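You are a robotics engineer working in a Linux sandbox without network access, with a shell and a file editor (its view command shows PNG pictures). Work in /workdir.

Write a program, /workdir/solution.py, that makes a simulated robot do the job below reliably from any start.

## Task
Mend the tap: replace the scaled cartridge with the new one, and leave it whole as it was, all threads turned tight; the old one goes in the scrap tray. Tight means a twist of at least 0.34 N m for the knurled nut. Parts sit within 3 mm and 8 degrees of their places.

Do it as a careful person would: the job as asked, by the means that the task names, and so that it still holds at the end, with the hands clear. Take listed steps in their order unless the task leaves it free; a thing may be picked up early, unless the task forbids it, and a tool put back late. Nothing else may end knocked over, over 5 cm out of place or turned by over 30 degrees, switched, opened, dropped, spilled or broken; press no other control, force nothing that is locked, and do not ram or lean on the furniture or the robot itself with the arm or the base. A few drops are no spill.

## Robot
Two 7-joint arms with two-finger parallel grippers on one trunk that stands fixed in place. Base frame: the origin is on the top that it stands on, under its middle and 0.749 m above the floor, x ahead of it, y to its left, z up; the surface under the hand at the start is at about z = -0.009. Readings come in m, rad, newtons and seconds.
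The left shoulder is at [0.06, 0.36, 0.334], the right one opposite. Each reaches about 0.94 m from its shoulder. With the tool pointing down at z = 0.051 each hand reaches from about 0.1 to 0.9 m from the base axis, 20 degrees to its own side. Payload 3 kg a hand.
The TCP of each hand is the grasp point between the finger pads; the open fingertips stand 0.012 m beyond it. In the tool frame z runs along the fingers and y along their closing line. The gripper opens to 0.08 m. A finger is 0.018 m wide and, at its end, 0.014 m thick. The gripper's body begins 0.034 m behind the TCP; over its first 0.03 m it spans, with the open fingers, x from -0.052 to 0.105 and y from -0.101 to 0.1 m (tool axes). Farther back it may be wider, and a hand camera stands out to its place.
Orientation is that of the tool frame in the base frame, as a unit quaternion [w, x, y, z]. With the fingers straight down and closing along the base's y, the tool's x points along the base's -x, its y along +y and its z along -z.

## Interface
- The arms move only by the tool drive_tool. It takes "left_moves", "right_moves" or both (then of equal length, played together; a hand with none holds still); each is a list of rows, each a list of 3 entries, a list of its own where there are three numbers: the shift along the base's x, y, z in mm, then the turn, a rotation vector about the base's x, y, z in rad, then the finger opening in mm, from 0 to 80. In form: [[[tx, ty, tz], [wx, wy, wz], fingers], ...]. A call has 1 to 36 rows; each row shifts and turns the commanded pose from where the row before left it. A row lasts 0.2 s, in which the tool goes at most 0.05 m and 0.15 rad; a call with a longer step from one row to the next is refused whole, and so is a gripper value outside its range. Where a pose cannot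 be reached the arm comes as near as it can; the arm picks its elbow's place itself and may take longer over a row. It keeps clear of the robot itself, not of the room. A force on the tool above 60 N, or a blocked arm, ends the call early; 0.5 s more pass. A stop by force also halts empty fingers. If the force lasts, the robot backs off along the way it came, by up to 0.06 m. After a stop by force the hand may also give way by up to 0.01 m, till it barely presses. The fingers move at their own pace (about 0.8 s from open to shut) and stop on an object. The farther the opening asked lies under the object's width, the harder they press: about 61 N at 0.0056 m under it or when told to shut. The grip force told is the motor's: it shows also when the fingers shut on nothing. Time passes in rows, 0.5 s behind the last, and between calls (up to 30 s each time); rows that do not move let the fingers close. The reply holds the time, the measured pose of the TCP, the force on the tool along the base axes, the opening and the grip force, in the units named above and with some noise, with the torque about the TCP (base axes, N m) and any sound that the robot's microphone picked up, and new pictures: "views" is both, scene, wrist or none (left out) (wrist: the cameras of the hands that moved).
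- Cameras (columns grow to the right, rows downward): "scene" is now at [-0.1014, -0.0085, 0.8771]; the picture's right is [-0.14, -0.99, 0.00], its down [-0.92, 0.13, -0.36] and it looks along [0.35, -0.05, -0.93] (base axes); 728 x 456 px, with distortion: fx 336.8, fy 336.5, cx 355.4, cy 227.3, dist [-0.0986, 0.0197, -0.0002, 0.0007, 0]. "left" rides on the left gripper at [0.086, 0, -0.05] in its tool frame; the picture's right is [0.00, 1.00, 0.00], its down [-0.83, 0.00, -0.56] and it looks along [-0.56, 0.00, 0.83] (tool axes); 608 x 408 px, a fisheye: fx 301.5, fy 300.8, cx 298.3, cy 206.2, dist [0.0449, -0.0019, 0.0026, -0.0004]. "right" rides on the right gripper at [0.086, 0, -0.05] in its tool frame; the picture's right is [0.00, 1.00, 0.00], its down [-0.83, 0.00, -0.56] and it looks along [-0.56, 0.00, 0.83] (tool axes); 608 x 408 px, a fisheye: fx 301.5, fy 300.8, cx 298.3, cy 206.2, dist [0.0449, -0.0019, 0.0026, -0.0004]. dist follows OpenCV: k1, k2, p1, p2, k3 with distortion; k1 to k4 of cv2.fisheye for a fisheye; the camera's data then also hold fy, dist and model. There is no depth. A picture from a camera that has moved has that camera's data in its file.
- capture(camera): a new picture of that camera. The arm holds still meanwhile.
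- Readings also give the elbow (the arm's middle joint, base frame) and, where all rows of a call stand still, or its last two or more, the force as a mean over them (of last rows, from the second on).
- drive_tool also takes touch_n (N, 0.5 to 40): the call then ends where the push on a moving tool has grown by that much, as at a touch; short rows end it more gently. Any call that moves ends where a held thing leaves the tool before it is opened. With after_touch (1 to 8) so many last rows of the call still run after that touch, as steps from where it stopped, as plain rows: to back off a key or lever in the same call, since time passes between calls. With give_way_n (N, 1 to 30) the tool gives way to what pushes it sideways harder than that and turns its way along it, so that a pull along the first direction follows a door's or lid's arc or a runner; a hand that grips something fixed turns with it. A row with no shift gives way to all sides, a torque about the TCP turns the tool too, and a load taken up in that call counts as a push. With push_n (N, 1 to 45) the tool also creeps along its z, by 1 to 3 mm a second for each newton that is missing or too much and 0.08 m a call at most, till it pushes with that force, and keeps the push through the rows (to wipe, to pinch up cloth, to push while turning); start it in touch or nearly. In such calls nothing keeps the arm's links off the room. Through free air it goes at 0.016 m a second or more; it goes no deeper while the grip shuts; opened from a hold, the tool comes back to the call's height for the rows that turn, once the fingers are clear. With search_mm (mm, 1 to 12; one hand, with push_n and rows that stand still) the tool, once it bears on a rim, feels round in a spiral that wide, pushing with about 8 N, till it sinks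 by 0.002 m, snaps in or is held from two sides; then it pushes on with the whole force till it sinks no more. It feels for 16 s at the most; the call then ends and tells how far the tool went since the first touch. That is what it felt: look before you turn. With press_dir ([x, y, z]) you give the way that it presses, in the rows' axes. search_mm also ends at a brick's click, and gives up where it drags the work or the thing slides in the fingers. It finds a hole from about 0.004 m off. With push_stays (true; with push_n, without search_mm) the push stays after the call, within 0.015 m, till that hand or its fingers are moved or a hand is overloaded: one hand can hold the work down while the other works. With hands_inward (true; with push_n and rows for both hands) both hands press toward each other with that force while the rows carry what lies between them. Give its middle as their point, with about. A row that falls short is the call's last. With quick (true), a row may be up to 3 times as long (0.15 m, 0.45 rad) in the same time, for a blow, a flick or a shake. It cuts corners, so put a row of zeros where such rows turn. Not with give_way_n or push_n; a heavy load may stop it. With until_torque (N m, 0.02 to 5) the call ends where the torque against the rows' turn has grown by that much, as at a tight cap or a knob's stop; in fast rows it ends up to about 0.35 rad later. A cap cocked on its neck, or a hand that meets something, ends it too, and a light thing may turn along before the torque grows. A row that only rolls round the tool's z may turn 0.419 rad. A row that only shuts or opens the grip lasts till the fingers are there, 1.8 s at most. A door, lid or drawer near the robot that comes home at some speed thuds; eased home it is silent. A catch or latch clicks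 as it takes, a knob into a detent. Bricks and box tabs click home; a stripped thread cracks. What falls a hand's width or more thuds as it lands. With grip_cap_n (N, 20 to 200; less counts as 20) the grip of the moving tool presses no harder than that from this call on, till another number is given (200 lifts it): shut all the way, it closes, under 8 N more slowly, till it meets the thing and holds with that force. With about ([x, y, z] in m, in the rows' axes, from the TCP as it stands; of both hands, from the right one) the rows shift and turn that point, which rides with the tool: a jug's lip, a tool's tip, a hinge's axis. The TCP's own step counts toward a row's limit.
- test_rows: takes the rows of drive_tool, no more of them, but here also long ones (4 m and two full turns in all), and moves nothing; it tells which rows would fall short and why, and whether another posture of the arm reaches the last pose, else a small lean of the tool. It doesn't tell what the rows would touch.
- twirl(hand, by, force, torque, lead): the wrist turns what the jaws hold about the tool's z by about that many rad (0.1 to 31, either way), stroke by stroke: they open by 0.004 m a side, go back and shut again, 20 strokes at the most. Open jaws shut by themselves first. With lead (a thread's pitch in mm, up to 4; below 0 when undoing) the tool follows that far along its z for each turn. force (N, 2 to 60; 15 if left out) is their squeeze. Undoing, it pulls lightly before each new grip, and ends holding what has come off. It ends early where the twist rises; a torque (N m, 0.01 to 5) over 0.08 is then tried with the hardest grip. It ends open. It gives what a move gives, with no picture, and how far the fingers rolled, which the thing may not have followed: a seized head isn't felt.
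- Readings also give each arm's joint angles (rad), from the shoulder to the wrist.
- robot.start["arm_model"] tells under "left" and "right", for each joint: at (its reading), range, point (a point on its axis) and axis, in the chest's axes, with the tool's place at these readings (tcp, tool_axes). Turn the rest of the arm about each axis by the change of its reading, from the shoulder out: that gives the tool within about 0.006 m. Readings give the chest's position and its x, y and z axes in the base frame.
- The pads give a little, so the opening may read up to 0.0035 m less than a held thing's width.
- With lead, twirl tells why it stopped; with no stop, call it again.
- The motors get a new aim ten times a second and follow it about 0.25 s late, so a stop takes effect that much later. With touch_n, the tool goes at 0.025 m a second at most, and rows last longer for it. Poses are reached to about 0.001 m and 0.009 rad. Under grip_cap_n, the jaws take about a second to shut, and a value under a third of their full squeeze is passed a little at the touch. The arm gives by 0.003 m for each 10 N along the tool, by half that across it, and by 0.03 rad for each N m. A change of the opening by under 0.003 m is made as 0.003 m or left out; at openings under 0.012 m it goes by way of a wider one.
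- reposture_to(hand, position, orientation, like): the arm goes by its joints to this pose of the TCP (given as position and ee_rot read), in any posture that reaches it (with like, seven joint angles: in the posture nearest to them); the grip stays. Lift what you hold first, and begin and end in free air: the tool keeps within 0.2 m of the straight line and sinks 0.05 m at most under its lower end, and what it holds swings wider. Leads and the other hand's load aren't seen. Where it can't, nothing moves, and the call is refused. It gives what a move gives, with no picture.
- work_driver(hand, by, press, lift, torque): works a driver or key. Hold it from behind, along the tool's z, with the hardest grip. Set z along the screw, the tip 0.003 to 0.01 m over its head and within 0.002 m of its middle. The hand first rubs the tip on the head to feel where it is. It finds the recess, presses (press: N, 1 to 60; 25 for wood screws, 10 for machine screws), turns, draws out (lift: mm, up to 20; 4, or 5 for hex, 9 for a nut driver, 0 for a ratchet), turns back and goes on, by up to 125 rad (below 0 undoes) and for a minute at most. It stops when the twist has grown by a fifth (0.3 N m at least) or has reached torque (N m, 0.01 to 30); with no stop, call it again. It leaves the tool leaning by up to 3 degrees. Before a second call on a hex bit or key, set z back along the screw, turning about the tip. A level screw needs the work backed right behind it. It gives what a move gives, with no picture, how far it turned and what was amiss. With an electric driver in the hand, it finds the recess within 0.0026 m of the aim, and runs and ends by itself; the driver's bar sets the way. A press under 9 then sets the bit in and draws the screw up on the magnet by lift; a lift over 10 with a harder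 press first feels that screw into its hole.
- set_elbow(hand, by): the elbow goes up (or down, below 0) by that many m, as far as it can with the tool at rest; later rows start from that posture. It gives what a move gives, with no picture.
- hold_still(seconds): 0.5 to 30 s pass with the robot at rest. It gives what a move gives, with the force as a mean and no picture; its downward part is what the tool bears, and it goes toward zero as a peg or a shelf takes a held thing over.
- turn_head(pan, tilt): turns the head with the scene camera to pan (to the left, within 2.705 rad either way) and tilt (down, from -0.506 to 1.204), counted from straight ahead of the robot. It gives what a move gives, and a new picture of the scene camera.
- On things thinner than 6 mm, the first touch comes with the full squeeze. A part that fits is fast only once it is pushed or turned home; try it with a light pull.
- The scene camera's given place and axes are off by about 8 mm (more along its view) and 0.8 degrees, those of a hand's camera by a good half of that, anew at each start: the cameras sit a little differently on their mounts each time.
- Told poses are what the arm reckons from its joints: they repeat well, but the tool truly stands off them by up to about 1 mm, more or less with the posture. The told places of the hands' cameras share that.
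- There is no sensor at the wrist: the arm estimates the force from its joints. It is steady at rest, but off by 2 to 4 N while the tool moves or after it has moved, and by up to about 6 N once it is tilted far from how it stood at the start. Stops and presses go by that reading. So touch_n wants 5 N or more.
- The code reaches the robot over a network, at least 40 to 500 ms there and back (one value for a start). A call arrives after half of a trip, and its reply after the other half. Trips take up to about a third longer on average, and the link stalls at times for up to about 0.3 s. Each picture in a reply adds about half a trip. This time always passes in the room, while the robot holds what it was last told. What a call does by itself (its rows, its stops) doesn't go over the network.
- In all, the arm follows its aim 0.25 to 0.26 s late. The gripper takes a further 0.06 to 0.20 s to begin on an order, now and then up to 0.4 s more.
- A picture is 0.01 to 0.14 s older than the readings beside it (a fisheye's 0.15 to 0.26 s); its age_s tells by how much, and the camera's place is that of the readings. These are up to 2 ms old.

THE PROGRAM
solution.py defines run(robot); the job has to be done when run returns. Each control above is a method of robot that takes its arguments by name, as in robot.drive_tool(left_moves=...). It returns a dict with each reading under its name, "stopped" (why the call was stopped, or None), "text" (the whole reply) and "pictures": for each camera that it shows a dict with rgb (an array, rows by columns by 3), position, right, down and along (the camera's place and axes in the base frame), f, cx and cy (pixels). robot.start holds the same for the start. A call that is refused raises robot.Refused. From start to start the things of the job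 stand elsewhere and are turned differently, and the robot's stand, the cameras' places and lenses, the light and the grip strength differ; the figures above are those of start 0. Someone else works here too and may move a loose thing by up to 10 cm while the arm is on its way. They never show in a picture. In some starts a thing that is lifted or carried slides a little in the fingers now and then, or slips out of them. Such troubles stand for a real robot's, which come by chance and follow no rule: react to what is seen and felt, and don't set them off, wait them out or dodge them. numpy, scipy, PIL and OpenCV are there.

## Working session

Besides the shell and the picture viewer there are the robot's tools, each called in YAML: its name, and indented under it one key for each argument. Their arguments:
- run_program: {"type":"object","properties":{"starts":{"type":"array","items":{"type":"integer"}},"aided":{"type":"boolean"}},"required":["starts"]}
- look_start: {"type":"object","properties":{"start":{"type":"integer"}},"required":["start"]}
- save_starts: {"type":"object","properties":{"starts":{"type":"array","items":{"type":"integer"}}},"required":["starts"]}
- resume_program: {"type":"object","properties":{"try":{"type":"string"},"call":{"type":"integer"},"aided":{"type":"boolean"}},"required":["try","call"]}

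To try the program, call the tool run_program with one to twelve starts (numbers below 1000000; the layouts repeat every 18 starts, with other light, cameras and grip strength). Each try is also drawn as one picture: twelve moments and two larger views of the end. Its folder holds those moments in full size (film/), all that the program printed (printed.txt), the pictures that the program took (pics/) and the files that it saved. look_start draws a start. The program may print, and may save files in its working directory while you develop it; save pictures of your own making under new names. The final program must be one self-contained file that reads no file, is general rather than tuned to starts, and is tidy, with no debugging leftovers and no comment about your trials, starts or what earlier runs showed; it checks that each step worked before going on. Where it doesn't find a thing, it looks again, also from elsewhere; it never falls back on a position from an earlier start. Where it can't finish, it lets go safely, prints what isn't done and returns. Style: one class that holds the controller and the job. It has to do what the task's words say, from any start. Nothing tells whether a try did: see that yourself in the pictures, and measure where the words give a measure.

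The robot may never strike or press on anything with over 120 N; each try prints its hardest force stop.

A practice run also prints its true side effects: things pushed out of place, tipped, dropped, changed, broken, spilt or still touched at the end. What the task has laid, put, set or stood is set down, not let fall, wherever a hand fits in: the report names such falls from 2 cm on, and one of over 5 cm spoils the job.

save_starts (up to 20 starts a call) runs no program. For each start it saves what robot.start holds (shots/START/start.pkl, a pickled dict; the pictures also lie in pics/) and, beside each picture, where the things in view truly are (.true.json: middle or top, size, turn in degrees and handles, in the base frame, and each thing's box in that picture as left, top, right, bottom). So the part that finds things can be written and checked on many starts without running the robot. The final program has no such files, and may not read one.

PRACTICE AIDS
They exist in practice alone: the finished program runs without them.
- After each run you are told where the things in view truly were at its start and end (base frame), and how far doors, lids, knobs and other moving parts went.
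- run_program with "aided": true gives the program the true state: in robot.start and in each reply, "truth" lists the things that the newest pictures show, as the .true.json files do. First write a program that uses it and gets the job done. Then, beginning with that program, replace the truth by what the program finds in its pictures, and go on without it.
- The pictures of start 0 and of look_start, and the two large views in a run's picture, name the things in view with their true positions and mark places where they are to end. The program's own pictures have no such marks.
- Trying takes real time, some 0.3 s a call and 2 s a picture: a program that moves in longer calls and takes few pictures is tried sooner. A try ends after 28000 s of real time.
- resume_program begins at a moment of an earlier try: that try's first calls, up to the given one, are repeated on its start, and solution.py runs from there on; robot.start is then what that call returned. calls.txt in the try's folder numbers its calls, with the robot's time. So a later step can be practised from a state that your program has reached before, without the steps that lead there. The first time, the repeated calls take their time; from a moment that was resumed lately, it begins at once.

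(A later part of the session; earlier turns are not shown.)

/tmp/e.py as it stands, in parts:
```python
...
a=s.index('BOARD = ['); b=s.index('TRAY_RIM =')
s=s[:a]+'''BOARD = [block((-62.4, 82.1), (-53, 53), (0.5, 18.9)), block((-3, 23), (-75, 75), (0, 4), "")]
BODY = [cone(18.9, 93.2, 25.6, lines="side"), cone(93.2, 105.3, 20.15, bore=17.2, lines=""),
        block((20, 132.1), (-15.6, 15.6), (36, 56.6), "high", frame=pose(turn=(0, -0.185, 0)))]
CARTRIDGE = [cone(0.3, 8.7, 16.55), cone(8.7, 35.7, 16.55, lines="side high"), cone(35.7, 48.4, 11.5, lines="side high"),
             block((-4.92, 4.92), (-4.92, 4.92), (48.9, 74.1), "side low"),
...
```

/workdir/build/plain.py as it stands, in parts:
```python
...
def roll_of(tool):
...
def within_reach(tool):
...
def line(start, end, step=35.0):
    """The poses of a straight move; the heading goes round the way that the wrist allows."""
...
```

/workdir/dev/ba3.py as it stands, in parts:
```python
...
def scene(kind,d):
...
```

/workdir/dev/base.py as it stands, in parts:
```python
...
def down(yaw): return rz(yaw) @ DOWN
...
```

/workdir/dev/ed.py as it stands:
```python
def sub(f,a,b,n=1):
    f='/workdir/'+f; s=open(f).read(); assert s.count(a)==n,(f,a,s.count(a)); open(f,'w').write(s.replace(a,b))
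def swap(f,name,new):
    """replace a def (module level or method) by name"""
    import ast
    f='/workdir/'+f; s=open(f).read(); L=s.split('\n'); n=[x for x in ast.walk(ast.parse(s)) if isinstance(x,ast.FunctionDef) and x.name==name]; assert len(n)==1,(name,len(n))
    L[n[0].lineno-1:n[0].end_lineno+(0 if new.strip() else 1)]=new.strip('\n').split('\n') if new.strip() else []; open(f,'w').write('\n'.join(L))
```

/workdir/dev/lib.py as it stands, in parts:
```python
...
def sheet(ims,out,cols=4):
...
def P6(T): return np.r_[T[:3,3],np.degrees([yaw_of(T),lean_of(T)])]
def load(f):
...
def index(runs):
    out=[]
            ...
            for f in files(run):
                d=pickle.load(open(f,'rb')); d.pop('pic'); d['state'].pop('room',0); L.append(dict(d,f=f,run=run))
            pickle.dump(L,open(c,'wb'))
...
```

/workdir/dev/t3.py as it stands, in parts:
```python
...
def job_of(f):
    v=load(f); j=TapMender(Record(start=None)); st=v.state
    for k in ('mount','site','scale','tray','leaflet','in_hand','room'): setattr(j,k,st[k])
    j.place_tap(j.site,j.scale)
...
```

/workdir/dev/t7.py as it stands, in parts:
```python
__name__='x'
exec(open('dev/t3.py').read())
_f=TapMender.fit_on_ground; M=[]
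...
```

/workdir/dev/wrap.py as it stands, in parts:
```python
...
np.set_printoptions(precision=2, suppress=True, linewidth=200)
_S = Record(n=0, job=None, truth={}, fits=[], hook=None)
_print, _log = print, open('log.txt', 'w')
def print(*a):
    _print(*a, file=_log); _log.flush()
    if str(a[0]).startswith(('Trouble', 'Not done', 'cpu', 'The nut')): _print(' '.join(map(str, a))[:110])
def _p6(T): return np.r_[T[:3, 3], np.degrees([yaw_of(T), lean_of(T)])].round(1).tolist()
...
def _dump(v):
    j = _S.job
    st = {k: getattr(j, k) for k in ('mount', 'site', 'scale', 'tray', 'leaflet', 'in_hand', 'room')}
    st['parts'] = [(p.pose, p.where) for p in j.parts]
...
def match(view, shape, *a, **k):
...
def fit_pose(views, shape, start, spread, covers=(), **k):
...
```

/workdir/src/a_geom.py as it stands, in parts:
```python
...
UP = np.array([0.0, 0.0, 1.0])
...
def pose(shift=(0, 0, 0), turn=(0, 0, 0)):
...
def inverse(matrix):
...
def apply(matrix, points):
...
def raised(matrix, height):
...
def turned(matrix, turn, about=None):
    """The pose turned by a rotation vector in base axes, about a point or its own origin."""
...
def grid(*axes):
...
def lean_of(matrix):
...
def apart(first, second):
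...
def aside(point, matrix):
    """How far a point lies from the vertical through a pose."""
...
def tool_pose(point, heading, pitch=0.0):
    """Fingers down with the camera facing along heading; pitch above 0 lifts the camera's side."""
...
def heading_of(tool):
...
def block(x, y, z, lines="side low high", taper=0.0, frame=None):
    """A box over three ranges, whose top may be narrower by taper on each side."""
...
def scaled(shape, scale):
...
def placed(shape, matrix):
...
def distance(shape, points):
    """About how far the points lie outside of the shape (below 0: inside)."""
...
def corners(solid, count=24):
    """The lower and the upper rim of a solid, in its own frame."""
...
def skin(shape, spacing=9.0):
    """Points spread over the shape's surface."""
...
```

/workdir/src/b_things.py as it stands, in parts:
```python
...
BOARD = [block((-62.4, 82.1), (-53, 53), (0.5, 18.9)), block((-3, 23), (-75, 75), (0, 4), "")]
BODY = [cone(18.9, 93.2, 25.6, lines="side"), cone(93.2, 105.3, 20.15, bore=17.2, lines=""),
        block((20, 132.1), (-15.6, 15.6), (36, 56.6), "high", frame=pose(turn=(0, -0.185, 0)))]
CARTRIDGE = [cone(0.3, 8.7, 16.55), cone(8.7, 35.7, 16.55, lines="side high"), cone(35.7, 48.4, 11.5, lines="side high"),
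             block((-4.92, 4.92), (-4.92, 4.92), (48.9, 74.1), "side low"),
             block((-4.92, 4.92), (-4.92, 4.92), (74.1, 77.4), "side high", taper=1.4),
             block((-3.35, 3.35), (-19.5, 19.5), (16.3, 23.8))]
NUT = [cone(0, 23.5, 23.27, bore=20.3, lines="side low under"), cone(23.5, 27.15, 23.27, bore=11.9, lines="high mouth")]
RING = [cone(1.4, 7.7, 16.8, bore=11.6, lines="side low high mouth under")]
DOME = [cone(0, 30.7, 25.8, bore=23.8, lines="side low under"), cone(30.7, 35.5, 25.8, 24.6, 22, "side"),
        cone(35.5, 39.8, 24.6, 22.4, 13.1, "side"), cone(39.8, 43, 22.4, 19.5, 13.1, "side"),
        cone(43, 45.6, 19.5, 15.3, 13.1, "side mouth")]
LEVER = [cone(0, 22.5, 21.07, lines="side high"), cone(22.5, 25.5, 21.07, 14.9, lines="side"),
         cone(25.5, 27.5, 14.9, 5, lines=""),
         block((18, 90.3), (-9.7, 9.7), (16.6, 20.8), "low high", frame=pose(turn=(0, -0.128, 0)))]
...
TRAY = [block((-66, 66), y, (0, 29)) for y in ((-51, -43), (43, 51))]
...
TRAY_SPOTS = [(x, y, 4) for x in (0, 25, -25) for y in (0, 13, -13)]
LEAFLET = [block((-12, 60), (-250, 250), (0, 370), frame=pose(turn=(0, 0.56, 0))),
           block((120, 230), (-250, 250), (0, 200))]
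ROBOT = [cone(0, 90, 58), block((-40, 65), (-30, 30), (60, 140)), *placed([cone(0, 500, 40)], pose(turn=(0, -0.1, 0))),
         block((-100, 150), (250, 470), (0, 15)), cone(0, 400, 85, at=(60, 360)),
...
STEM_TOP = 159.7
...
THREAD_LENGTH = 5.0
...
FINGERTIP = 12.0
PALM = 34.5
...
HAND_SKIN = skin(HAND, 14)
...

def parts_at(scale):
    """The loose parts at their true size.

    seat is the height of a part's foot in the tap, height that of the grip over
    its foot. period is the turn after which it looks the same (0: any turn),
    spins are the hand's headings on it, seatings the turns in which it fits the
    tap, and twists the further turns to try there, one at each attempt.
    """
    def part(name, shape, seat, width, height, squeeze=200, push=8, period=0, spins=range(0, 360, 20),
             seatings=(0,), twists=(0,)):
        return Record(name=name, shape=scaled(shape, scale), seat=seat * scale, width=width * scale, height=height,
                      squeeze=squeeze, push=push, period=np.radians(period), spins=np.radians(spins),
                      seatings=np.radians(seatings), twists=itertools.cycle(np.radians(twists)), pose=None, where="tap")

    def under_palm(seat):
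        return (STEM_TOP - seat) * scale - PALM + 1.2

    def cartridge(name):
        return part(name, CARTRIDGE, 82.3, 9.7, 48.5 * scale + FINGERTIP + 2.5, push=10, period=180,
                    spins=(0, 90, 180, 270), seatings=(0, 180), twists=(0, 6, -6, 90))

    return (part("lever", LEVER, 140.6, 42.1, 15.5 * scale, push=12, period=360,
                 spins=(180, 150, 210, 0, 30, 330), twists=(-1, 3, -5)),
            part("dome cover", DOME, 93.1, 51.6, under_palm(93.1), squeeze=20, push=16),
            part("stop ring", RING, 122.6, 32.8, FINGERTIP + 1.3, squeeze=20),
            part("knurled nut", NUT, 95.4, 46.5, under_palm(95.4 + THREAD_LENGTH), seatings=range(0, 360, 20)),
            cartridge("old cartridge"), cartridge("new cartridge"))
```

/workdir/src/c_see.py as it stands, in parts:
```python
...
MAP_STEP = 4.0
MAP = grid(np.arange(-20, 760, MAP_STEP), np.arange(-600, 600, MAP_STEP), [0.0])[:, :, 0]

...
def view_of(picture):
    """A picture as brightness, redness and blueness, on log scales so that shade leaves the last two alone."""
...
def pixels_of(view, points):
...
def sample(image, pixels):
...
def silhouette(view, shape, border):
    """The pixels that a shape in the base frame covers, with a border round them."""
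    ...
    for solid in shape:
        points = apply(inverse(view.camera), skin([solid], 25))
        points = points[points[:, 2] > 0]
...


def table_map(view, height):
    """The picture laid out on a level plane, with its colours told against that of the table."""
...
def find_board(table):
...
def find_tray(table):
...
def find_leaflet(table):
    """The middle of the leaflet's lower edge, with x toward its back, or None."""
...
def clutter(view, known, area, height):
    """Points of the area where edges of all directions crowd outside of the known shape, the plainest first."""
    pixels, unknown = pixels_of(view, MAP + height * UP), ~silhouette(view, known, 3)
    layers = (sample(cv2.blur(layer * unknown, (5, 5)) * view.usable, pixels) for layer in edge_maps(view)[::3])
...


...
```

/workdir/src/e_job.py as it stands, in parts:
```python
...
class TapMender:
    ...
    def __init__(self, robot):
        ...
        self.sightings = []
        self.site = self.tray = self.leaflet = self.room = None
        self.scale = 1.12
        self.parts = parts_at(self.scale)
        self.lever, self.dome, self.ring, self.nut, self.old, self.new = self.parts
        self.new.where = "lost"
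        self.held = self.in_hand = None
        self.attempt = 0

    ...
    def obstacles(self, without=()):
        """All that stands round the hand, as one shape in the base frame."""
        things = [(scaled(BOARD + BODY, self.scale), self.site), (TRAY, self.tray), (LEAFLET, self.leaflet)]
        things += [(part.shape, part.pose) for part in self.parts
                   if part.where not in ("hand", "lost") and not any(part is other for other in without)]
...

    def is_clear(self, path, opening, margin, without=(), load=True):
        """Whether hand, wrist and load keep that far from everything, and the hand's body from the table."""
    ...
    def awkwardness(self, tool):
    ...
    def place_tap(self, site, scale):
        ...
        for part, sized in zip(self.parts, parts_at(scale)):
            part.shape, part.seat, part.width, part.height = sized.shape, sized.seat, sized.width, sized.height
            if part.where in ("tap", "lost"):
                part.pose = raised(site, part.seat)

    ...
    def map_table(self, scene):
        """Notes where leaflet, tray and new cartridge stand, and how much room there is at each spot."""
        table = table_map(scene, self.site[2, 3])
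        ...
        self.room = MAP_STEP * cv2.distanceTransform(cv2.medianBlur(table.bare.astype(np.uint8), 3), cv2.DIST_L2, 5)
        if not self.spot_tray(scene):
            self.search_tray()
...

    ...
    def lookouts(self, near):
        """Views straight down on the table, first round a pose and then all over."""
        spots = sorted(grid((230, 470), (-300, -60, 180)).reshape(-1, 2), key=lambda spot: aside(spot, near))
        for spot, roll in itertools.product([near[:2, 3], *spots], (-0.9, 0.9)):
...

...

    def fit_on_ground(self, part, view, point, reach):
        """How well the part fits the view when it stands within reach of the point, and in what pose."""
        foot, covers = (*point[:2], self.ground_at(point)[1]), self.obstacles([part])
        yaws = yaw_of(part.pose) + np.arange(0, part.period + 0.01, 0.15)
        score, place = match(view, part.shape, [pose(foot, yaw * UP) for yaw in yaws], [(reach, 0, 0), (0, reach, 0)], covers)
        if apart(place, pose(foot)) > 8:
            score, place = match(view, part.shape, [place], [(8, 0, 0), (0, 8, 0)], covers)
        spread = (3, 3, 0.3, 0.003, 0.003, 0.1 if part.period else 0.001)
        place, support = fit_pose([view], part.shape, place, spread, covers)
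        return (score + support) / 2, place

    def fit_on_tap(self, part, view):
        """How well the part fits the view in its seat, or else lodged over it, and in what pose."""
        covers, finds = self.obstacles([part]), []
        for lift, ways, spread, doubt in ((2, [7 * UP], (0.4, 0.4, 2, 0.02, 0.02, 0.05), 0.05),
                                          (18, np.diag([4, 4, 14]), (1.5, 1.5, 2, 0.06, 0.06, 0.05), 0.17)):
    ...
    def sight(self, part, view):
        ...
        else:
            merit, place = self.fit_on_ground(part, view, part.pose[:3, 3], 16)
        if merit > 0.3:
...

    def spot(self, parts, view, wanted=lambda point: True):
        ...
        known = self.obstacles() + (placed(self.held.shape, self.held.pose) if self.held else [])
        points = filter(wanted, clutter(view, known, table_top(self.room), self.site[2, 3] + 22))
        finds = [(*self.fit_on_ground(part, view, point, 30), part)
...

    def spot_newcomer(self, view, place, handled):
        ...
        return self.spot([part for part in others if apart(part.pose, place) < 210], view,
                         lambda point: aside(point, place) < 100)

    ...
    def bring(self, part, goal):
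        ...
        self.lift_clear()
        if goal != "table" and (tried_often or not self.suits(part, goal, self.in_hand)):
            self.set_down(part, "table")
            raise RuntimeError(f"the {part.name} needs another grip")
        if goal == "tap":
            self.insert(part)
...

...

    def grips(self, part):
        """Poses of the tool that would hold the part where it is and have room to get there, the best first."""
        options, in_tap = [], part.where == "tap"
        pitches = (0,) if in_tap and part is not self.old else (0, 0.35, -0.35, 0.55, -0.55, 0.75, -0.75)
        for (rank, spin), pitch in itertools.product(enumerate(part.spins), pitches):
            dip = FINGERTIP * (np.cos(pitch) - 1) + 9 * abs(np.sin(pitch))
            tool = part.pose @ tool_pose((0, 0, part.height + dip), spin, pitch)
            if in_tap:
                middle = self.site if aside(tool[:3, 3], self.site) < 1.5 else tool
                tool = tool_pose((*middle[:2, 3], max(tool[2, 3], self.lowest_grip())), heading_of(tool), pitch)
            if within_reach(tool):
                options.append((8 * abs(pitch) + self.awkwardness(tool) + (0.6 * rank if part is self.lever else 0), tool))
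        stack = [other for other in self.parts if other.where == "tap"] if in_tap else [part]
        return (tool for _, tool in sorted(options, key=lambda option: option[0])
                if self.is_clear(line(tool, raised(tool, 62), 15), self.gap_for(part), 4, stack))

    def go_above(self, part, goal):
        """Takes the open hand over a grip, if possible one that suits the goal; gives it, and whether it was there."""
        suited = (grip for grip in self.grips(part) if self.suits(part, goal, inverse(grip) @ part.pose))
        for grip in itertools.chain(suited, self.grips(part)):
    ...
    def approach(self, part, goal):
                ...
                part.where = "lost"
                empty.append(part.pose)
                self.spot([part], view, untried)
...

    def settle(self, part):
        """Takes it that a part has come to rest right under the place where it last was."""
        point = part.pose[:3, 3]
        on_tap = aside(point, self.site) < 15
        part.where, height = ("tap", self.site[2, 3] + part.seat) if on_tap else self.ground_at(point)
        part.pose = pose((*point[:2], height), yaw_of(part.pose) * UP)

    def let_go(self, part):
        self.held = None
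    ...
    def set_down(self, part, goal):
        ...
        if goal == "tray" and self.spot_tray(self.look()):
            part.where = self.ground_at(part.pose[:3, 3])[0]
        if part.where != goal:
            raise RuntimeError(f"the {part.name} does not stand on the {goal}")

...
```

```bash
cd /workdir && sed -n '/Done: take the lever off/,$p' runs/024_start0/log.txt | cut -c1-260 | head -60; sed -n '/Done: take the stop ring off/,$p' runs/024_start6/log.txt | grep -v unscrew | cut -c1-220 | head -44
```

```text
Done: take the lever off
  81.0 pick>approach>go_above>travel [196.0, 39.6, 178.1] h95.6 l0.2 F[-0.3, 0.4, 0.4] Tz-0.14 w75.5 ([0.693, -0.119, 0.564, 2.646, 0.119, 0.597, -0.513], [])
  81.8 pick>approach>look [196.0, 39.4, 178.4] h95.6 l0.2 F[-0.2, 0.6, 0.4] Tz-0.13 w75.5 
   match v10 dome cover 0.62 [195.7, 39.1, 82.8, -84.2, 0.0]
   fit v10 dome cover 0.68 [195.6, 38.8, 82.6, -84.2, 0.3] ('TRUE', [0.195, 0.039, 0.106], 0.083, -85.0, 0)
   match v10 dome cover 0.58 [195.7, 36.1, 87.6, -84.2, 0.0]
   fit v10 dome cover 0.66 [195.7, 38.3, 83.9, -84.2, 0.2] ('TRUE', [0.195, 0.039, 0.106], 0.083, -85.0, 0)
  82.9 pick>move [196.1, 38.8, 170.5] h95.6 l0.2 F[0.4, 0.4, 0.7] Tz0.03 w75.5 
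  87.1 pick>lower>move [195.6, 39.2, 116.7] h95.9 l0.2 F[1.5, 0.9, -0.1] Tz0.09 w75.5 
  89.8 pick>set_fingers [195.7, 39.3, 116.7] h95.9 l0.1 F[1.8, 0.9, -0.2] Tz0.08 w51.4 
   grip force 16.2
  90.6 pick>look [195.7, 39.3, 116.7] h95.9 l0.1 F[1.9, 0.9, -0.1] Tz0.08 w51.4 
  92.1 pick>rise>move [196.0, 38.9, 132.5] h95.9 l0.1 F[2.5, 0.7, -1.1] Tz-0.14 w51.4 ['heard: pop']
  93.9 lift_clear>rise>move [195.1, 38.7, 202.6] h96.2 l0.3 F[3.5, 1.6, -2.5] Tz-0.11 w51.4 
  99.4 set_down>carry_over>travel [524.8, -199.5, 260.4] h79.8 l0.5 F[1.4, 0.7, 1.2] Tz-0.10 w39.6 ([0.342, -0.079, -0.01, 2.363, -0.002, 0.848, -1.059], ['heard: thud', 'stopped in row 22 : the held thing left the tool'])
 100.7 set_down>carry_over>travel>let_go>set_fingers [524.6, -199.3, 260.2] h79.8 l0.5 F[1.5, 0.9, -0.1] Tz-0.07 w75.9 ([0.342, -0.079, -0.01, 2.363, -0.002, 0.848, -1.059], [])
Trouble: the dome cover slipped out of the fingers
 103.1 pick>approach>go_above>travel [525.3, -199.9, 85.9] h99.8 l0.2 F[1.7, 0.0, 0.5] Tz-0.07 w75.9 ([0.321, 0.304, 0.009, 2.421, -0.003, 0.415, -1.408], [])
 104.0 pick>approach>look [525.2, -199.9, 86.2] h99.8 l0.2 F[1.8, -0.4, 0.4] Tz-0.08 w75.9 
   match v12 dome cover 0.04 [527.5, -194.5, -9.3, -100.4, 0.0]
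   fit v12 dome cover 0.08 [527.4, -194.3, -9.3, -100.4, 0.0] ('TRUE', [0.695, -0.01, 0.013], -0.009, -163.0, 0)
   match v12 dome cover 0.15 [690.5, 3.1, -9.3, -100.4, 0.0]
   match v12 dome cover 0.22 [690.5, 5.8, -9.3, -100.4, 0.0]
   fit v12 dome cover 0.23 [688.5, 3.9, -9.3, -100.4, 0.0] ('TRUE', [0.695, -0.01, 0.013], -0.009, -163.0, 0)
 110.6 pick>approach>search>lookouts>travel [575.4, -188.8, 253.4] h12.6 l29.0 F[1.9, 1.4, -0.2] Tz0.19 w79.5 ([0.267, 0.375, 0.045, 1.721, 0.026, 1.55, 0.086], [])
 111.5 pick>approach>search>lookouts>look [575.5, -188.8, 253.8] h12.6 l28.9 F[2.0, 1.3, -0.6] Tz0.21 w79.5 
   match v13 dome cover 0.11 [687.3, -52.0, -9.3, -100.4, 0.0]
   match v13 dome cover 0.10 [687.3, -52.0, -9.3, -100.4, 0.0]
   fit v13 dome cover 0.19 [688.9, -51.7, -9.3, -100.4, 0.0] ('TRUE', [0.695, -0.01, 0.013], -0.009, -163.0, 0)
   match v13 dome cover 0.15 [744.0, -586.0, -9.3, -100.4, 0.0]
   match v13 dome cover 0.19 [748.0, -594.0, -9.3, -100.4, 0.0]
   fit v13 dome cover 0.28 [749.1, -593.2, -9.3, -100.4, 0.0] ('TRUE', [0.695, -0.01, 0.013], -0.009, -163.0, 0)
   match v13 dome cover 0.30 [434.4, -208.2, -9.3, -100.4, 0.0]
   match v13 dome cover 0.32 [431.7, -208.2, -9.3, -100.4, 0.0]
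   fit v13 dome cover 0.40 [430.7, -209.2, -9.3, -100.4, 0.0] ('TRUE', [0.695, -0.01, 0.013], -0.009, -163.0, 0)
   match v13 dome cover 0.18 [693.4, -598.0, -9.3, -100.4, 0.0]
   match v13 dome cover 0.24 [697.4, -606.0, -9.3, -100.4, 0.0]
   fit v13 dome cover 0.34 [697.6, -605.3, -9.3, -100.4, 0.0] ('TRUE', [0.695, -0.01, 0.013], -0.009, -163.0, 0)
 116.3 pick>approach>search>lookouts>travel [502.9, -153.8, 383.7] h115.6 l28.7 F[3.9, -0.1, -0.3] Tz-0.49 w79.5 ([0.386, -0.175, 0.211, 2.161, -0.478, 1.272, -1.253], [])
 117.1 pick>approach>search>lookouts>look [502.9, -153.7, 383.8] h115.3 l28.6 F[4.1, -0.2, -0.1] Tz-0.49 w79.5 
   match v14 dome cover 0.28 [696.3, -9.4, -9.3, -100.4, 0.0]
   match v14 dome cover 0.30 [696.3, -9.4, -9.3, -100.4, 0.0]
   fit v14 dome cover 0.47 [695.0, -10.4, -9.3, -100.4, 0.0] ('TRUE', [0.695, -0.01, 0.013], -0.009, -163.0, 0)
   match v14 dome cover 0.30 [695.7, -10.3, -9.3, -100.4, 0.0]
   match v14 dome cover 0.30 [695.7, -10.3, -9.3, -100.4, 0.0]
   fit v14 dome cover 0.47 [695.0, -10.4, -9.3, -100.4, 0.0] ('TRUE', [0.695, -0.01, 0.013], -0.009, -163.0, 0)
   match v14 dome cover 0.16 [182.0, -298.0, -9.3, -100.4, 0.0]
   match v14 dome cover 0.08 [182.0, -290.0, -9.3, -100.4, 0.0]
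   fit v14 dome cover 0.20 [179.4, -286.3, -9.3, -100.4, 0.0] ('TRUE', [0.695, -0.01, 0.013], -0.009, -163.0, 0)
   match v14 dome cover 0.15 [762.0, -140.9, -9.3, -100.4, 0.0]
   match v14 dome cover 0.16 [762.0, -140.9, -9.3, -100.4, 0.0]
   fit v14 dome cover 0.24 [762.9, -141.3, -9.3, -100.4, 0.0] ('TRUE', [0.695, -0.01, 0.013], -0.009, -163.0, 0)
   match v14 dome cover 0.29 [429.5, -207.2, -9.3, -100.4, 0.0]
   match v14 dome cover 0.27 [433.5, -211.2, -9.3, -100.4, 0.0]
   fit v14 dome cover 0.33 [432.5, -207.7, -9.3, -100.4, 0.0] ('TRUE', [0.695, -0.01, 0.013], -0.009, -163.0, 0)
 121.1 pick>approach>search>lookouts>travel [521.6, -299.5, 253.5] h1.5 l28.6 F[2.7, 3.2, -1.0] Tz0.33 w79.5 ([0.124, 0.145, -0.009, 2.051, 0.04, 1.443, 0.073], [])
 122.0 pick>approach>search>lookouts>look [521.5, -299.3, 253.8] h1.7 l28.5 F[2.9, 3.5, -1.0] Tz0.34 w79.5 
   match v15 dome cover 0.19 [670.0, -594.5, -9.3, -100.4, 0.0]
   match v15 dome cover 0.24 [678.0, -602.5, -9.3, -100.4, 0.0]
   fit v15 dome cover 0.30 [675.2, -602.1, -9.3, -100.4, 0.0] ('TRUE', [0.695, -0.01, 0.013], -0.009, -163.0, 0)
Done: take the stop ring off
 182.6 pick>approach>go_above>travel [243.5, 47.7, 186.5] h95.4 l0.2 F[0.3, -0.5, 0.1] Tz0.06 w70.0 ([0.976, -0.056, 0.173, 2.564, 0.023, 0.63, -0.532], [])
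 183.7 pick>approach>look [243.8, 47.4, 186.4] h95.4 l0.1 F[0.3, -0.6, 0.2] Tz0.04 w70.0 
   match v20 knurled nut 0.66 [244.0, 48.1, 93.2, -84.6, 0.0]
   fit v20 knurled nut 0.73 [244.5, 47.9, 93.3, -84.7, 0.3] ('TRUE', [0.244, 0.048, 0.107], 0.093, -85.0, 0)
   match v20 knurled nut 0.58 [245.0, 47.1, 97.6, -84.6, 0.0]
   fit v20 knurled nut 0.77 [244.9, 47.5, 93.8, -84.7, 1.2] ('TRUE', [0.244, 0.048, 0.107], 0.093, -85.0, 0)
 185.3 pick>move [243.6, 47.9, 177.5] h95.4 l0.1 F[0.0, -0.2, 1.6] Tz0.13 w70.0 
 189.9 pick>lower>move [244.2, 48.3, 123.7] h95.4 l0.1 F[0.4, -0.1, 0.6] Tz0.11 w70.0 
 192.0 pick>set_fingers [244.3, 48.4, 123.9] h94.9 l0.2 F[-0.2, -0.3, 0.9] Tz0.14 w45.3 
   grip force 33.8
 193.2 pick>look [244.3, 48.4, 123.9] h94.9 l0.2 F[0.1, -0.4, 1.1] Tz0.17 w45.3 
   grip force 33.7
   grip force 33.9
   grip force 33.3
   grip force 33.7
   grip force 33.6
   grip force 34.4
 268.9 pick>rise>move [244.0, 48.0, 144.5] h-148.9 l0.4 F[0.3, -0.5, -1.2] Tz-0.07 w46.4 
 270.9 lift_clear>rise>move [243.0, 48.0, 202.0] h-148.9 l0.4 F[-0.5, 0.6, -1.0] Tz0.07 w46.4 
 277.7 set_down>carry_over>travel [525.4, -360.0, 84.8] h55.9 l0.3 F[0.4, -0.1, -0.1] Tz-0.05 w46.4 ([-0.073, 0.257, 0.065, 2.51, -0.059, 0.377, -0.93], [])
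 278.9 set_down>carry_over>look [524.7, -359.7, 84.2] h55.9 l0.3 F[1.3, -0.1, -0.6] Tz0.01 w46.4 
   match v22 knurled nut 0.72 [524.6, -359.6, 58.1, 120.1, 0.1]
   fit v22 knurled nut 0.73 [524.9, -359.4, 58.0, 120.1, 0.1] ('TRUE', [0.524, -0.359, 0.072], 0.058, -113.0, 0)
   match v22 knurled nut 0.71 [524.6, -359.6, 58.5, 120.1, 0.1]
   fit v22 knurled nut 0.72 [524.9, -359.4, 58.0, 120.1, 0.1] ('TRUE', [0.524, -0.359, 0.072], 0.058, -113.0, 0)
   match v22 knurled nut 0.71 [525.1, -358.8, 57.6, 120.1, 0.1]
   fit v22 knurled nut 0.79 [525.0, -359.2, 57.8, 120.1, 0.5] ('TRUE', [0.524, -0.359, 0.072], 0.058, -113.0, 0)
   GRIP knurled nut moved [ 0. -0. -0.] turned [-0. -0.  0.]
   match v22 stop ring 0.73 [428.2, -358.8, -1.0, -160.0, 0.0]
   match v22 stop ring 0.74 [428.2, -360.1, -1.0, -160.0, 0.0]
   fit v22 stop ring 0.84 [428.6, -359.3, -1.0, -160.0, 0.0] ('TRUE', [0.428, -0.359, 0.003], -0.001, -160.0, 0)
Trouble: things stand otherwise than thought where the knurled nut was to go
 281.6 set_down>carry_over>travel [524.5, -360.3, 85.8] h75.6 l0.4 F[0.5, 0.5, -0.5] Tz0.01 w46.4 ([-0.138, 0.253, 0.124, 2.512, -0.103, 0.38, -1.243], [])
 282.8 set_down>carry_over>look [524.5, -360.3, 85.8] h75.5 l0.4 F[0.5, 0.5, -0.6] Tz0.00 w46.4 
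   match v23 knurled nut 0.74 [524.3, -360.3, 59.7, 139.7, 0.1]
   fit v23 knurled nut 0.72 [524.5, -360.0, 59.7, 139.7, 0.1] ('TRUE', [0.524, -0.359, 0.073], 0.06, -93.0, 0)
   match v23 knurled nut 0.74 [524.3, -360.3, 60.1, 139.7, 0.1]
   fit v23 knurled nut 0.72 [524.5, -360.0, 59.7, 139.7, 0.1] ('TRUE', [0.524, -0.359, 0.073], 0.06, -93.0, 0)
   match v23 knurled nut 0.73 [524.3, -360.3, 60.2, 139.7, 0.1]
   fit v23 knurled nut 0.78 [524.5, -359.7, 59.6, 139.7, 0.4] ('TRUE', [0.524, -0.359, 0.073], 0.06, -93.0, 0)
   GRIP knurled nut moved [-0.  0.  0.] turned [-0. -0.  0.]
   match v23 stop ring 0.73 [429.0, -359.7, -1.0, -160.0, 0.0]
   match v23 stop ring 0.73 [427.7, -359.7, -1.0, -160.0, 0.0]
```

View /workdir/runs/024_start0/film.png

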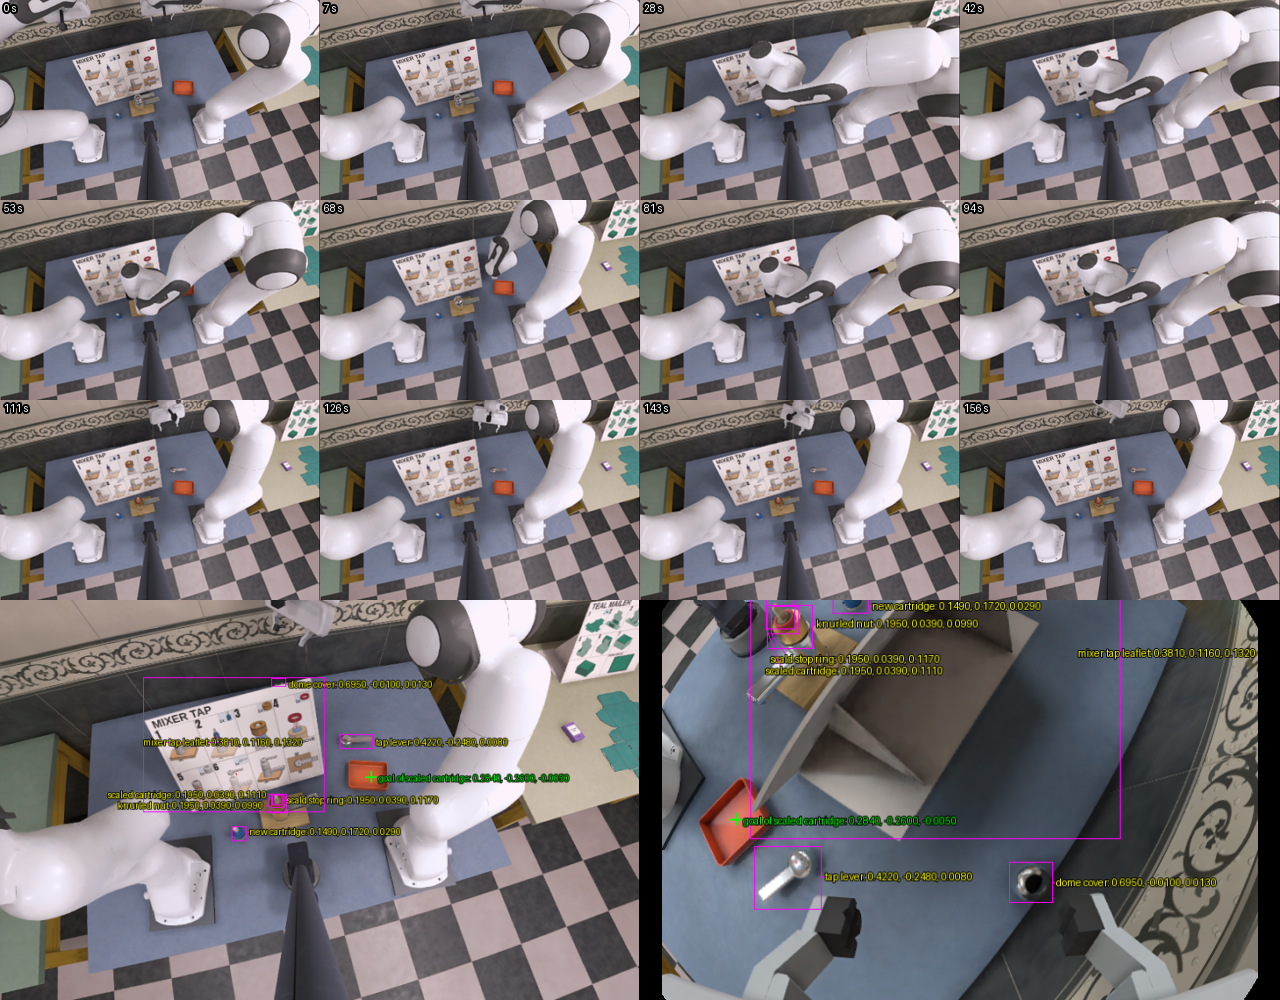

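```bash
cd /workdir && python3 - <<'E'
exec(open('dev/ed.py').read())
sub('src/c_see.py',"np.arange(-20, 760, MAP_STEP), np.arange(-600, 600, MAP_STEP)","np.arange(-100, 960, MAP_STEP), np.arange(-720, 660, MAP_STEP)")
E
cat > dev/t9.py <<'E'
exec(open('dev/lib.py').read())
ims=[]
for s in range(18):
    v=view_of(pickle.load(open(f'shots/{s+18*(s%2)}/start.pkl','rb'))['pictures']['scene']); t=table_map(v,-5)
    im=sample(np.asarray(v.lens['rgb']),pixels_of(v,MAP-5*UP)); im[...,1]=np.where(t.bare,200,im[...,1]); ims.append(cv2.resize(im[::-1,::-1],None,fx=.7,fy=.7))
sheet(ims,'/tmp/a.png',6)
E
python3 dev/t9.py
```

```text
(no output)
```

View /tmp/a.png

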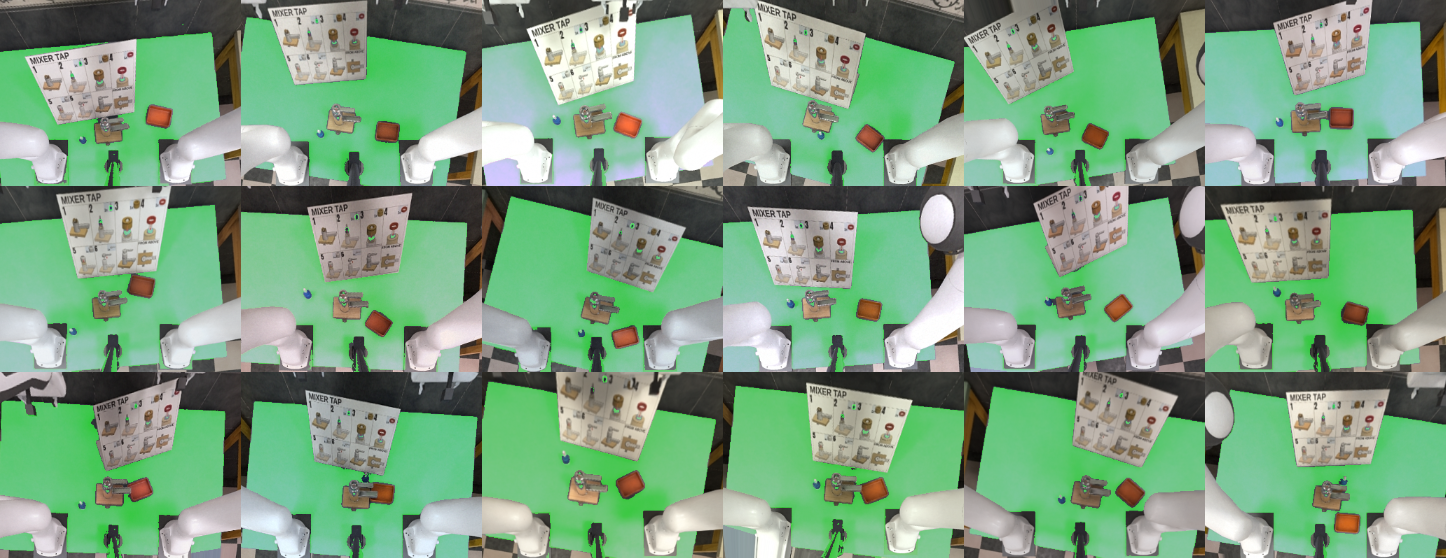

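```bash
cd /workdir && python3 - <<'E'
exec(open('dev/ed.py').read())
f='src/c_see.py'
swap(f,'table_top','''
def find_table(room):
    """The part of the map that the table covers, and the pose of the wall along its far edge."""
    _, labels, stats, _ = cv2.connectedComponentsWithStats((room > 12).astype(np.uint8))
    areas = stats[1:, cv2.CC_STAT_AREA]
    bare = np.isin(labels, 1 + np.flatnonzero(areas > 0.15 * areas.max()))
    top = cv2.fillConvexPoly(np.zeros(room.shape, np.uint8), cv2.convexHull(cv2.findNonZero(bare.astype(np.uint8))), 1)
    edges = []
    for yaw in np.radians(range(-35, 36)):
        depths = MAP[bare] @ [np.cos(yaw), np.sin(yaw), 0]
        edges.append((np.sum(depths > depths.max() - 15), pose(turn=yaw * UP) @ pose((depths.max() + 12, 0, 0))))
    return top, max(edges, key=lambda edge: edge[0])[1]
''')
sub(f,"skin([solid], 25))","np.concatenate([apply(solid.frame, np.linspace(*corners(solid), 9)).reshape(-1, 3),\n                                                             skin([solid], 40)]))")
sub(f,"~silhouette(view, known, 3)","~silhouette(view, known, 4)")
f='src/b_things.py'
sub(f,"ROBOT = [","WALL = [block((0, 200), (-900, 900), (0, 900))]\nROBOT = [")
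swap(f,'parts_at','''
def parts_at(scale):
    """The loose parts at their true size.

    seat is the height of a part's foot in the tap, height that of the grip over
    its foot. rests are its poses on the ground: upright, lying, upside down.
    period is the turn after which it looks the same (0: any turn), spins are the
    hand's headings on it, seatings the turns in which it fits the tap, and
    twists the further turns to try there, one at each attempt.
    """
    def part(name, shape, seat, width, height, rests=1, squeeze=200, push=8, period=0, spins=range(0, 360, 20),
             seatings=(0,), twists=(0,)):
        shape = scaled(shape, scale)
        middle = skin(shape)[:, 2].max() / 2 * UP
        poses = [pose(), pose(shape[0].r0 * UP, (0, np.pi / 2, 0)) @ pose(-middle), pose(2 * middle, (0, np.pi, 0))]
        return Record(name=name, shape=shape, seat=seat * scale, width=width * scale, height=height, middle=middle,
                      rests=poses[:rests], squeeze=squeeze, push=push, period=np.radians(period), spins=np.radians(spins),
                      seatings=np.radians(seatings), twists=itertools.cycle(np.radians(twists)))

    def under_palm(seat):
        return (STEM_TOP - seat) * scale - PALM + 1.2

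    def cartridge(name):
        return part(name, CARTRIDGE, 82.3, 9.7, 48.5 * scale + FINGERTIP + 2.5, rests=2, push=10, period=180,
                    spins=(0, 90, 180, 270), seatings=(0, 180), twists=(0, 6, -6, 90))

    return (part("lever", LEVER, 140.6, 42.1, 15.5 * scale, push=12, period=360,
                 spins=(180, 150, 210, 0, 30, 330), twists=(-1, 3, -5)),
            part("dome cover", DOME, 93.1, 51.6, under_palm(93.1), rests=3, squeeze=20, push=16),
            part("stop ring", RING, 122.6, 32.8, FINGERTIP + 1.3, squeeze=20),
            part("knurled nut", NUT, 95.4, 46.5, under_palm(95.4 + THREAD_LENGTH), rests=3, seatings=range(0, 360, 20)),
            cartridge("old cartridge"), cartridge("new cartridge"))


def middle_of(part):
    return apply(part.pose, part.middle)


def is_upright(part):
    return lean_of(part.pose) < np.pi / 4
''')
f='src/e_job.py'
sub(f,"self.site = self.tray = self.leaflet = self.room = None","self.site = self.tray = self.leaflet = self.wall = self.top = self.room = None")
sub(f,'''        self.new.where = "lost"
        self.held''','''        for part in self.parts:
            part.pose, part.where = None, "lost" if part is self.new else "tap"
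        self.held''')
sub(f,"            part.shape, part.seat, part.width, part.height = sized.shape, sized.seat, sized.width, sized.height\n","            vars(part).update(vars(sized))\n")
sub(f,'''        things = [(scaled(BOARD + BODY, self.scale), self.site), (TRAY, self.tray), (LEAFLET, self.leaflet)]
''','''        things = [(scaled(BOARD + BODY, self.scale), self.site), (TRAY, self.tray), (LEAFLET, self.leaflet),
                  (WALL, self.wall)]
''')
sub(f,'''        if not self.spot_tray(scene):''','''        self.top, self.wall = find_table(self.room)
        if not self.spot_tray(scene):''')
sub(f,"Notes where leaflet, tray","Notes where leaflet, wall, tray")
sub(f,"grid((230, 470), (-300, -60, 180))","grid((180, 400, 620), (-400, -100, 200))")
swap(f,'fit_on_ground','''
    def fit_on_ground(self, part, view, point, reach):
        """How well the part fits the view when it rests within reach of the point, and in what pose."""
        foot, covers, finds = np.array([*point[:2], self.ground_at(point)[1]]), self.obstacles([part]), []
        for tumbled, rest in enumerate(part.rests if self.attempt else part.rests[:1]):
            period = 2 * np.pi if tumbled == 1 else part.period
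            guesses = [pose(foot, yaw * UP) @ rest for yaw in heading_of(part.pose) + np.arange(0, period + 0.01, 0.15)]
            _, place = match(view, part.shape, guesses, [(reach, 0, 0), (0, reach, 0)], covers)
            score, place = match(view, part.shape, [place], [(8, 0, 0), (0, 8, 0)], covers)
            spread = (3, 3, 0.3, 0.003, 0.003, 0.1 if period else 0.001)
            place, support = fit_pose([view], part.shape, place, spread, covers)
            has_room = distance(covers, apply(place, part.middle) + 5 * UP) > 3
            finds.append(((score + support) / 2 * has_room - 0.05 * bool(tumbled), place))
        return max(finds, key=lambda find: find[0])
''')
sub(f,"self.fit_on_ground(part, view, part.pose[:3, 3], 16)","self.fit_on_ground(part, view, middle_of(part), 16)")
swap(f,'spot','''
    def spot(self, parts, view, wanted=lambda point: True, least=0.34):
        """Tries the parts on whatever unknown the view shows at wanted points, and notes the one that fits."""
        known = self.obstacles() + (placed(self.held.shape, self.held.pose) if self.held else [])
        points = filter(wanted, clutter(view, known, self.top, self.site[2, 3] + 22))
        finds = [(*self.fit_on_ground(part, view, point, 30), part)
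                 for point in itertools.islice(points, 6) for part in parts]
        finds = [(merit, place, part) for merit, place, part in finds
                 if merit > least and (part.where == "lost" or apart(place, part.pose) > 10)]
        if finds:
            _, place, part = max(finds, key=lambda find: find[0])
            part.pose, part.where = place, self.ground_at(apply(place, part.middle))[0]
        return bool(finds)
''')
sub(f,"lambda point: aside(point, place) < 100)","lambda point: aside(point, place) < 100, 0.45)")
sub(f,'''        if goal != "table" and (tried_often or not self.suits(part, goal, self.in_hand)):
            self.set_down(part, "table")
            raise RuntimeError(f"the {part.name} needs another grip")
''','''        if goal != "table" and (tried_often or not self.suits(part, goal, self.in_hand)):
            self.set_down(part, "table")
            raise RuntimeError(f"the {part.name} needs another grip")
''')
swap(f,'grips','''
    def grips(self, part):
        """Poses of the tool that would hold the part where it is and have room to get there, the best first."""
        point, in_tap, options = apply(part.pose, part.height * UP), part.where == "tap", []
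        if in_tap and aside(point, self.site) < 1.5:
            point[:2] = self.site[:2, 3]
        point[2] = max(point[2], self.lowest_grip() if in_tap else self.ground_at(point)[1] + FINGERTIP + 1.3)
        pitches = (0,) if in_tap and part is not self.old else (0, 0.35, -0.35, 0.55, -0.55, 0.75, -0.75)
        for (rank, spin), pitch in itertools.product(enumerate(part.spins if is_upright(part) else (0, np.pi)), pitches):
            dip = FINGERTIP * (np.cos(pitch) - 1) + 9 * abs(np.sin(pitch))
            tool = tool_pose(point + dip * UP, heading_of(part.pose) + spin, pitch)
            lift = max(self.site[2, 3] + 5.5 - apply(tool, HAND_SKIN)[:, 2].min(), 0)
            if within_reach(tool) and lift <= (0 if is_upright(part) else 5):
                slant = np.pi - lean_of(inverse(tool) @ part.pose)
                options.append((8 * slant + self.awkwardness(tool) + 0.6 * rank * (part is self.lever), raised(tool, lift)))
        stack = [other for other in self.parts if other.where == "tap"] if in_tap else [part]
        return (tool for _, tool in sorted(options, key=lambda option: option[0])
                if self.is_clear(line(tool, raised(tool, 62), 15), self.gap_for(part), 4, stack))
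''')
sub(f,"empty.append(part.pose)","empty.append(pose(middle_of(part)))")
swap(f,'settle','''
    def settle(self, part):
        """Takes it that a part has come to rest right under the place where it last was."""
        point, rest = middle_of(part), min(part.rests, key=lambda rest: abs(lean_of(rest) - lean_of(part.pose)))
        on_tap = aside(point, self.site) < 15 and is_upright(part)
        part.where, height = ("tap", self.site[2, 3] + part.seat) if on_tap else self.ground_at(point)
        part.pose = pose((*point[:2], height), heading_of(part.pose) * UP) @ rest
''')
swap(f,'places','''
    def stances(self, part, in_hand):
        """The poses over the origin in which the part can be put on the ground from this grip, upright ones first."""
        for rest in part.rests:
            for lean in (0, 0.17, -0.17, 0.33, -0.33):
                stance = turned(rest, (0, lean, 0), (0, 0, 0))
                stance = raised(stance, -apply(stance, skin(part.shape, 4))[:, 2].min() if lean else 0)
                tool = stance @ inverse(in_hand)
                if tool[2, 2] < -0.45 and apply(tool, HAND_SKIN)[:, 2].min() > 5:
                    yield stance
                    break

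    def places(self, part, goal, in_hand):
        """Poses at the goal in which the hand could leave the part from this grip, the best first."""
        def handiest(places):
            return sorted(places, key=lambda place: self.awkwardness(place @ inverse(in_hand)))

        if goal == "tap":
            seats = (self.site @ pose(part.seat * UP, yaw * UP) for yaw in part.seatings)
            options = handiest(seat for seat in seats
                               if in_hand[2, 2] < -0.97 and abs(roll_of(seat @ inverse(in_hand)) + 0.3) < 2.2)
        else:
            spots = list(itertools.islice(self.free_spots(), 25)) if goal == "table" else apply(self.tray, TRAY_SPOTS)
            options = (place for stance in self.stances(part, in_hand) for spot in spots
                       for place in handiest(pose(spot, yaw * UP) @ stance for yaw in np.radians(range(0, 360, 20))))
        for place in options:
            tool = place @ inverse(in_hand)
            margin, without = (4, self.parts) if goal == "tap" else (10, [part])
            if within_reach(tool) and within_reach(raised(tool, 62)) and self.is_clear(
                    line(tool, raised(tool, 62), 20), self.gap_for(part), margin, without, goal != "tap"):
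                yield place
''')
sub(f,'''        if part.where != goal:
            raise''','''        if part.where != goal or goal == "table" and not is_upright(part):
            raise''')
sub(f,"part.where = self.ground_at(part.pose[:3, 3])[0]","part.where = self.ground_at(middle_of(part))[0]")
sub('dev/wrap.py',"'in_hand', 'room')","'in_hand', 'room', 'top', 'wall', 'attempt')")
sub('dev/lib.py',"d['state'].pop('room',0);","d['state'].pop('room',0); d['state'].pop('top',0);")
sub('dev/t3.py',"for k in ('mount','site','scale','tray','leaflet','in_hand','room'): setattr(j,k,st[k])","for k in st: k!='parts' and setattr(j,k,st[k])")
sub('dev/wrap.py',"""    if str(a[0]).startswith(('Trouble', 'Not done', 'cpu', 'The nut')): _print(' '.join(map(str, a))[:110])""","""    line = ' '.join(map(str, a))[:110]
    if str(a[0]).startswith(('Trouble', 'Not done', 'cpu', 'The nut')) and line not in _S.said and not (a[0] == 'Not done:' and 'nd' in _S.said): _print(line); _S.said |= {line, 'nd' if a[0] == 'Not done:' else ''}""")
sub('dev/wrap.py',"hook=None)","hook=None, said=set())")
E
cat > dev/t9.py <<'E'
exec(open('dev/lib.py').read())
for s in range(36):
    v=view_of(pickle.load(open(f'shots/{s}/start.pkl','rb'))['pictures']['scene']); t=table_map(v,-5)
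    room=MAP_STEP * cv2.distanceTransform(cv2.medianBlur(t.bare.astype(np.uint8), 3), cv2.DIST_L2, 5)
    l=find_leaflet(t); b=find_board(table_map(v,15)); tr=find_tray(table_map(v,15)); T={x['name']:x for x in json.load(open(glob.glob(f'shots/{s}/pics/*scene.true.json')[0]))['things']}
    print(s,P6(find_table(room)[1])[[0,1,3]], 'leaf',apply(inverse(l),np.array(T['mixer tap leaflet']['centre'])*1000)[:2],'board',round(aside(np.array(T['dome cover']['centre'])*1000,b)),'tray',tr is not None and round(aside(np.array(T['scrap']['top'])*1000,tr)))
E
python3 dev/t9.py; ./mk
```

```text
0 [719.99  62.99   5.  ] leaf [100.16 -13.6 ] board 7 tray 16
1 [ 749.02 -118.63   -9.  ] leaf [107.97 -18.58] board 22 tray 19
2 [769.84 121.93   9.  ] leaf [89.97 21.24] board 21 tray 18
3 [ 726.56 -208.34  -16.  ] leaf [101.36   9.3 ] board 777 tray 5
4 [774.12 122.61   9.  ] leaf [105.94   5.07] board 20 tray 4
5 [792.04  27.66   2.  ] leaf [89.16  9.8 ] board 29 tray 3
6 [795.25  69.58   5.  ] leaf [ 81.5  -18.62] board 8 tray 16
7 [785.76 -13.72  -1.  ] leaf [90.6   1.29] board 12 tray 5
8 [ 739.04 -184.26  -14.  ] leaf [89.75 -7.64] board 14 tray 1
9 [772.52  40.49   3.  ] leaf [103.93  -9.77] board 13 tray 9
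10 [778.86 137.33  10.  ] leaf [103.55  20.7 ] board 27 tray 8
11 [782.58  41.01   3.  ] leaf [79.99 -1.79] board 16 tray 11
12 [764.31 -40.06  -3.  ] leaf [108.82  -4.87] board 21 tray 17
13 [791.03 -41.46  -3.  ] leaf [ 84.92 -26.66] board 22 tray 12
14 [ 786.72 -124.6    -9.  ] leaf [ 97.69 -25.04] board 31 tray 11
15 [765.84 -80.49  -6.  ] leaf [ 98.81 -20.45] board 27 tray 16
16 [ 771.63 -136.06  -10.  ] leaf [90.49  6.27] board 28 tray 8
17 [ 758.68 -120.16   -9.  ] leaf [86.98 -2.04] board 3 tray 7
18 [696.16  60.91   5.  ] leaf [116.35  15.96] board 24 tray 18
19 [ 746.09 -118.17   -9.  ] leaf [108.25 -14.59] board 17 tray 19
20 [784.35  96.31   7.  ] leaf [ 82.27 -14.23] board 15 tray 18
21 [ 735.09 -196.97  -15.  ] leaf [97.52  8.2 ] board 6 tray 6
22 [765.06 121.17   9.  ] leaf [113.9   14.54] board 29 tray 13
23 [802.56  42.06   3.  ] leaf [81.47 12.01] board 16 tray 13
24 [781.07  68.34   5.  ] leaf [96.36  7.97] board 13 tray 3
25 [778.37 -40.79  -3.  ] leaf [97.24 23.7 ] board 28 tray 14
26 [ 764.43 -204.83  -15.  ] leaf [69.8  -7.58] board 17 tray 21
27 [787.81  55.09   4.  ] leaf [95.26 -5.68] board 7 tray 8
28 [788.75 139.08  10.  ] leaf [ 96.28 -12.47] board 31 tray 8
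29 [793.9   41.61   3.  ] leaf [76.16 -0.31] board 11 tray 11
30 [798.44 -13.94  -1.  ] leaf [78.52  2.28] board 5 tray 14
31 [747.76 -52.29  -4.  ] leaf [108.2    5.62] board 26 tray 26
32 [ 786.36 -152.85  -11.  ] leaf [84.48 -8.02] board 19 tray 14
33 [808.9  -85.02  -6.  ] leaf [68.41 -2.15] board 9 tray 24
34 [ 756.11 -133.32  -10.  ] leaf [102.95 -19.12] board 34 tray 18
35 [ 757.33 -119.95   -9.  ] leaf [98.97 -2.46] board 14 tray 5
1376 build/plain.py
```

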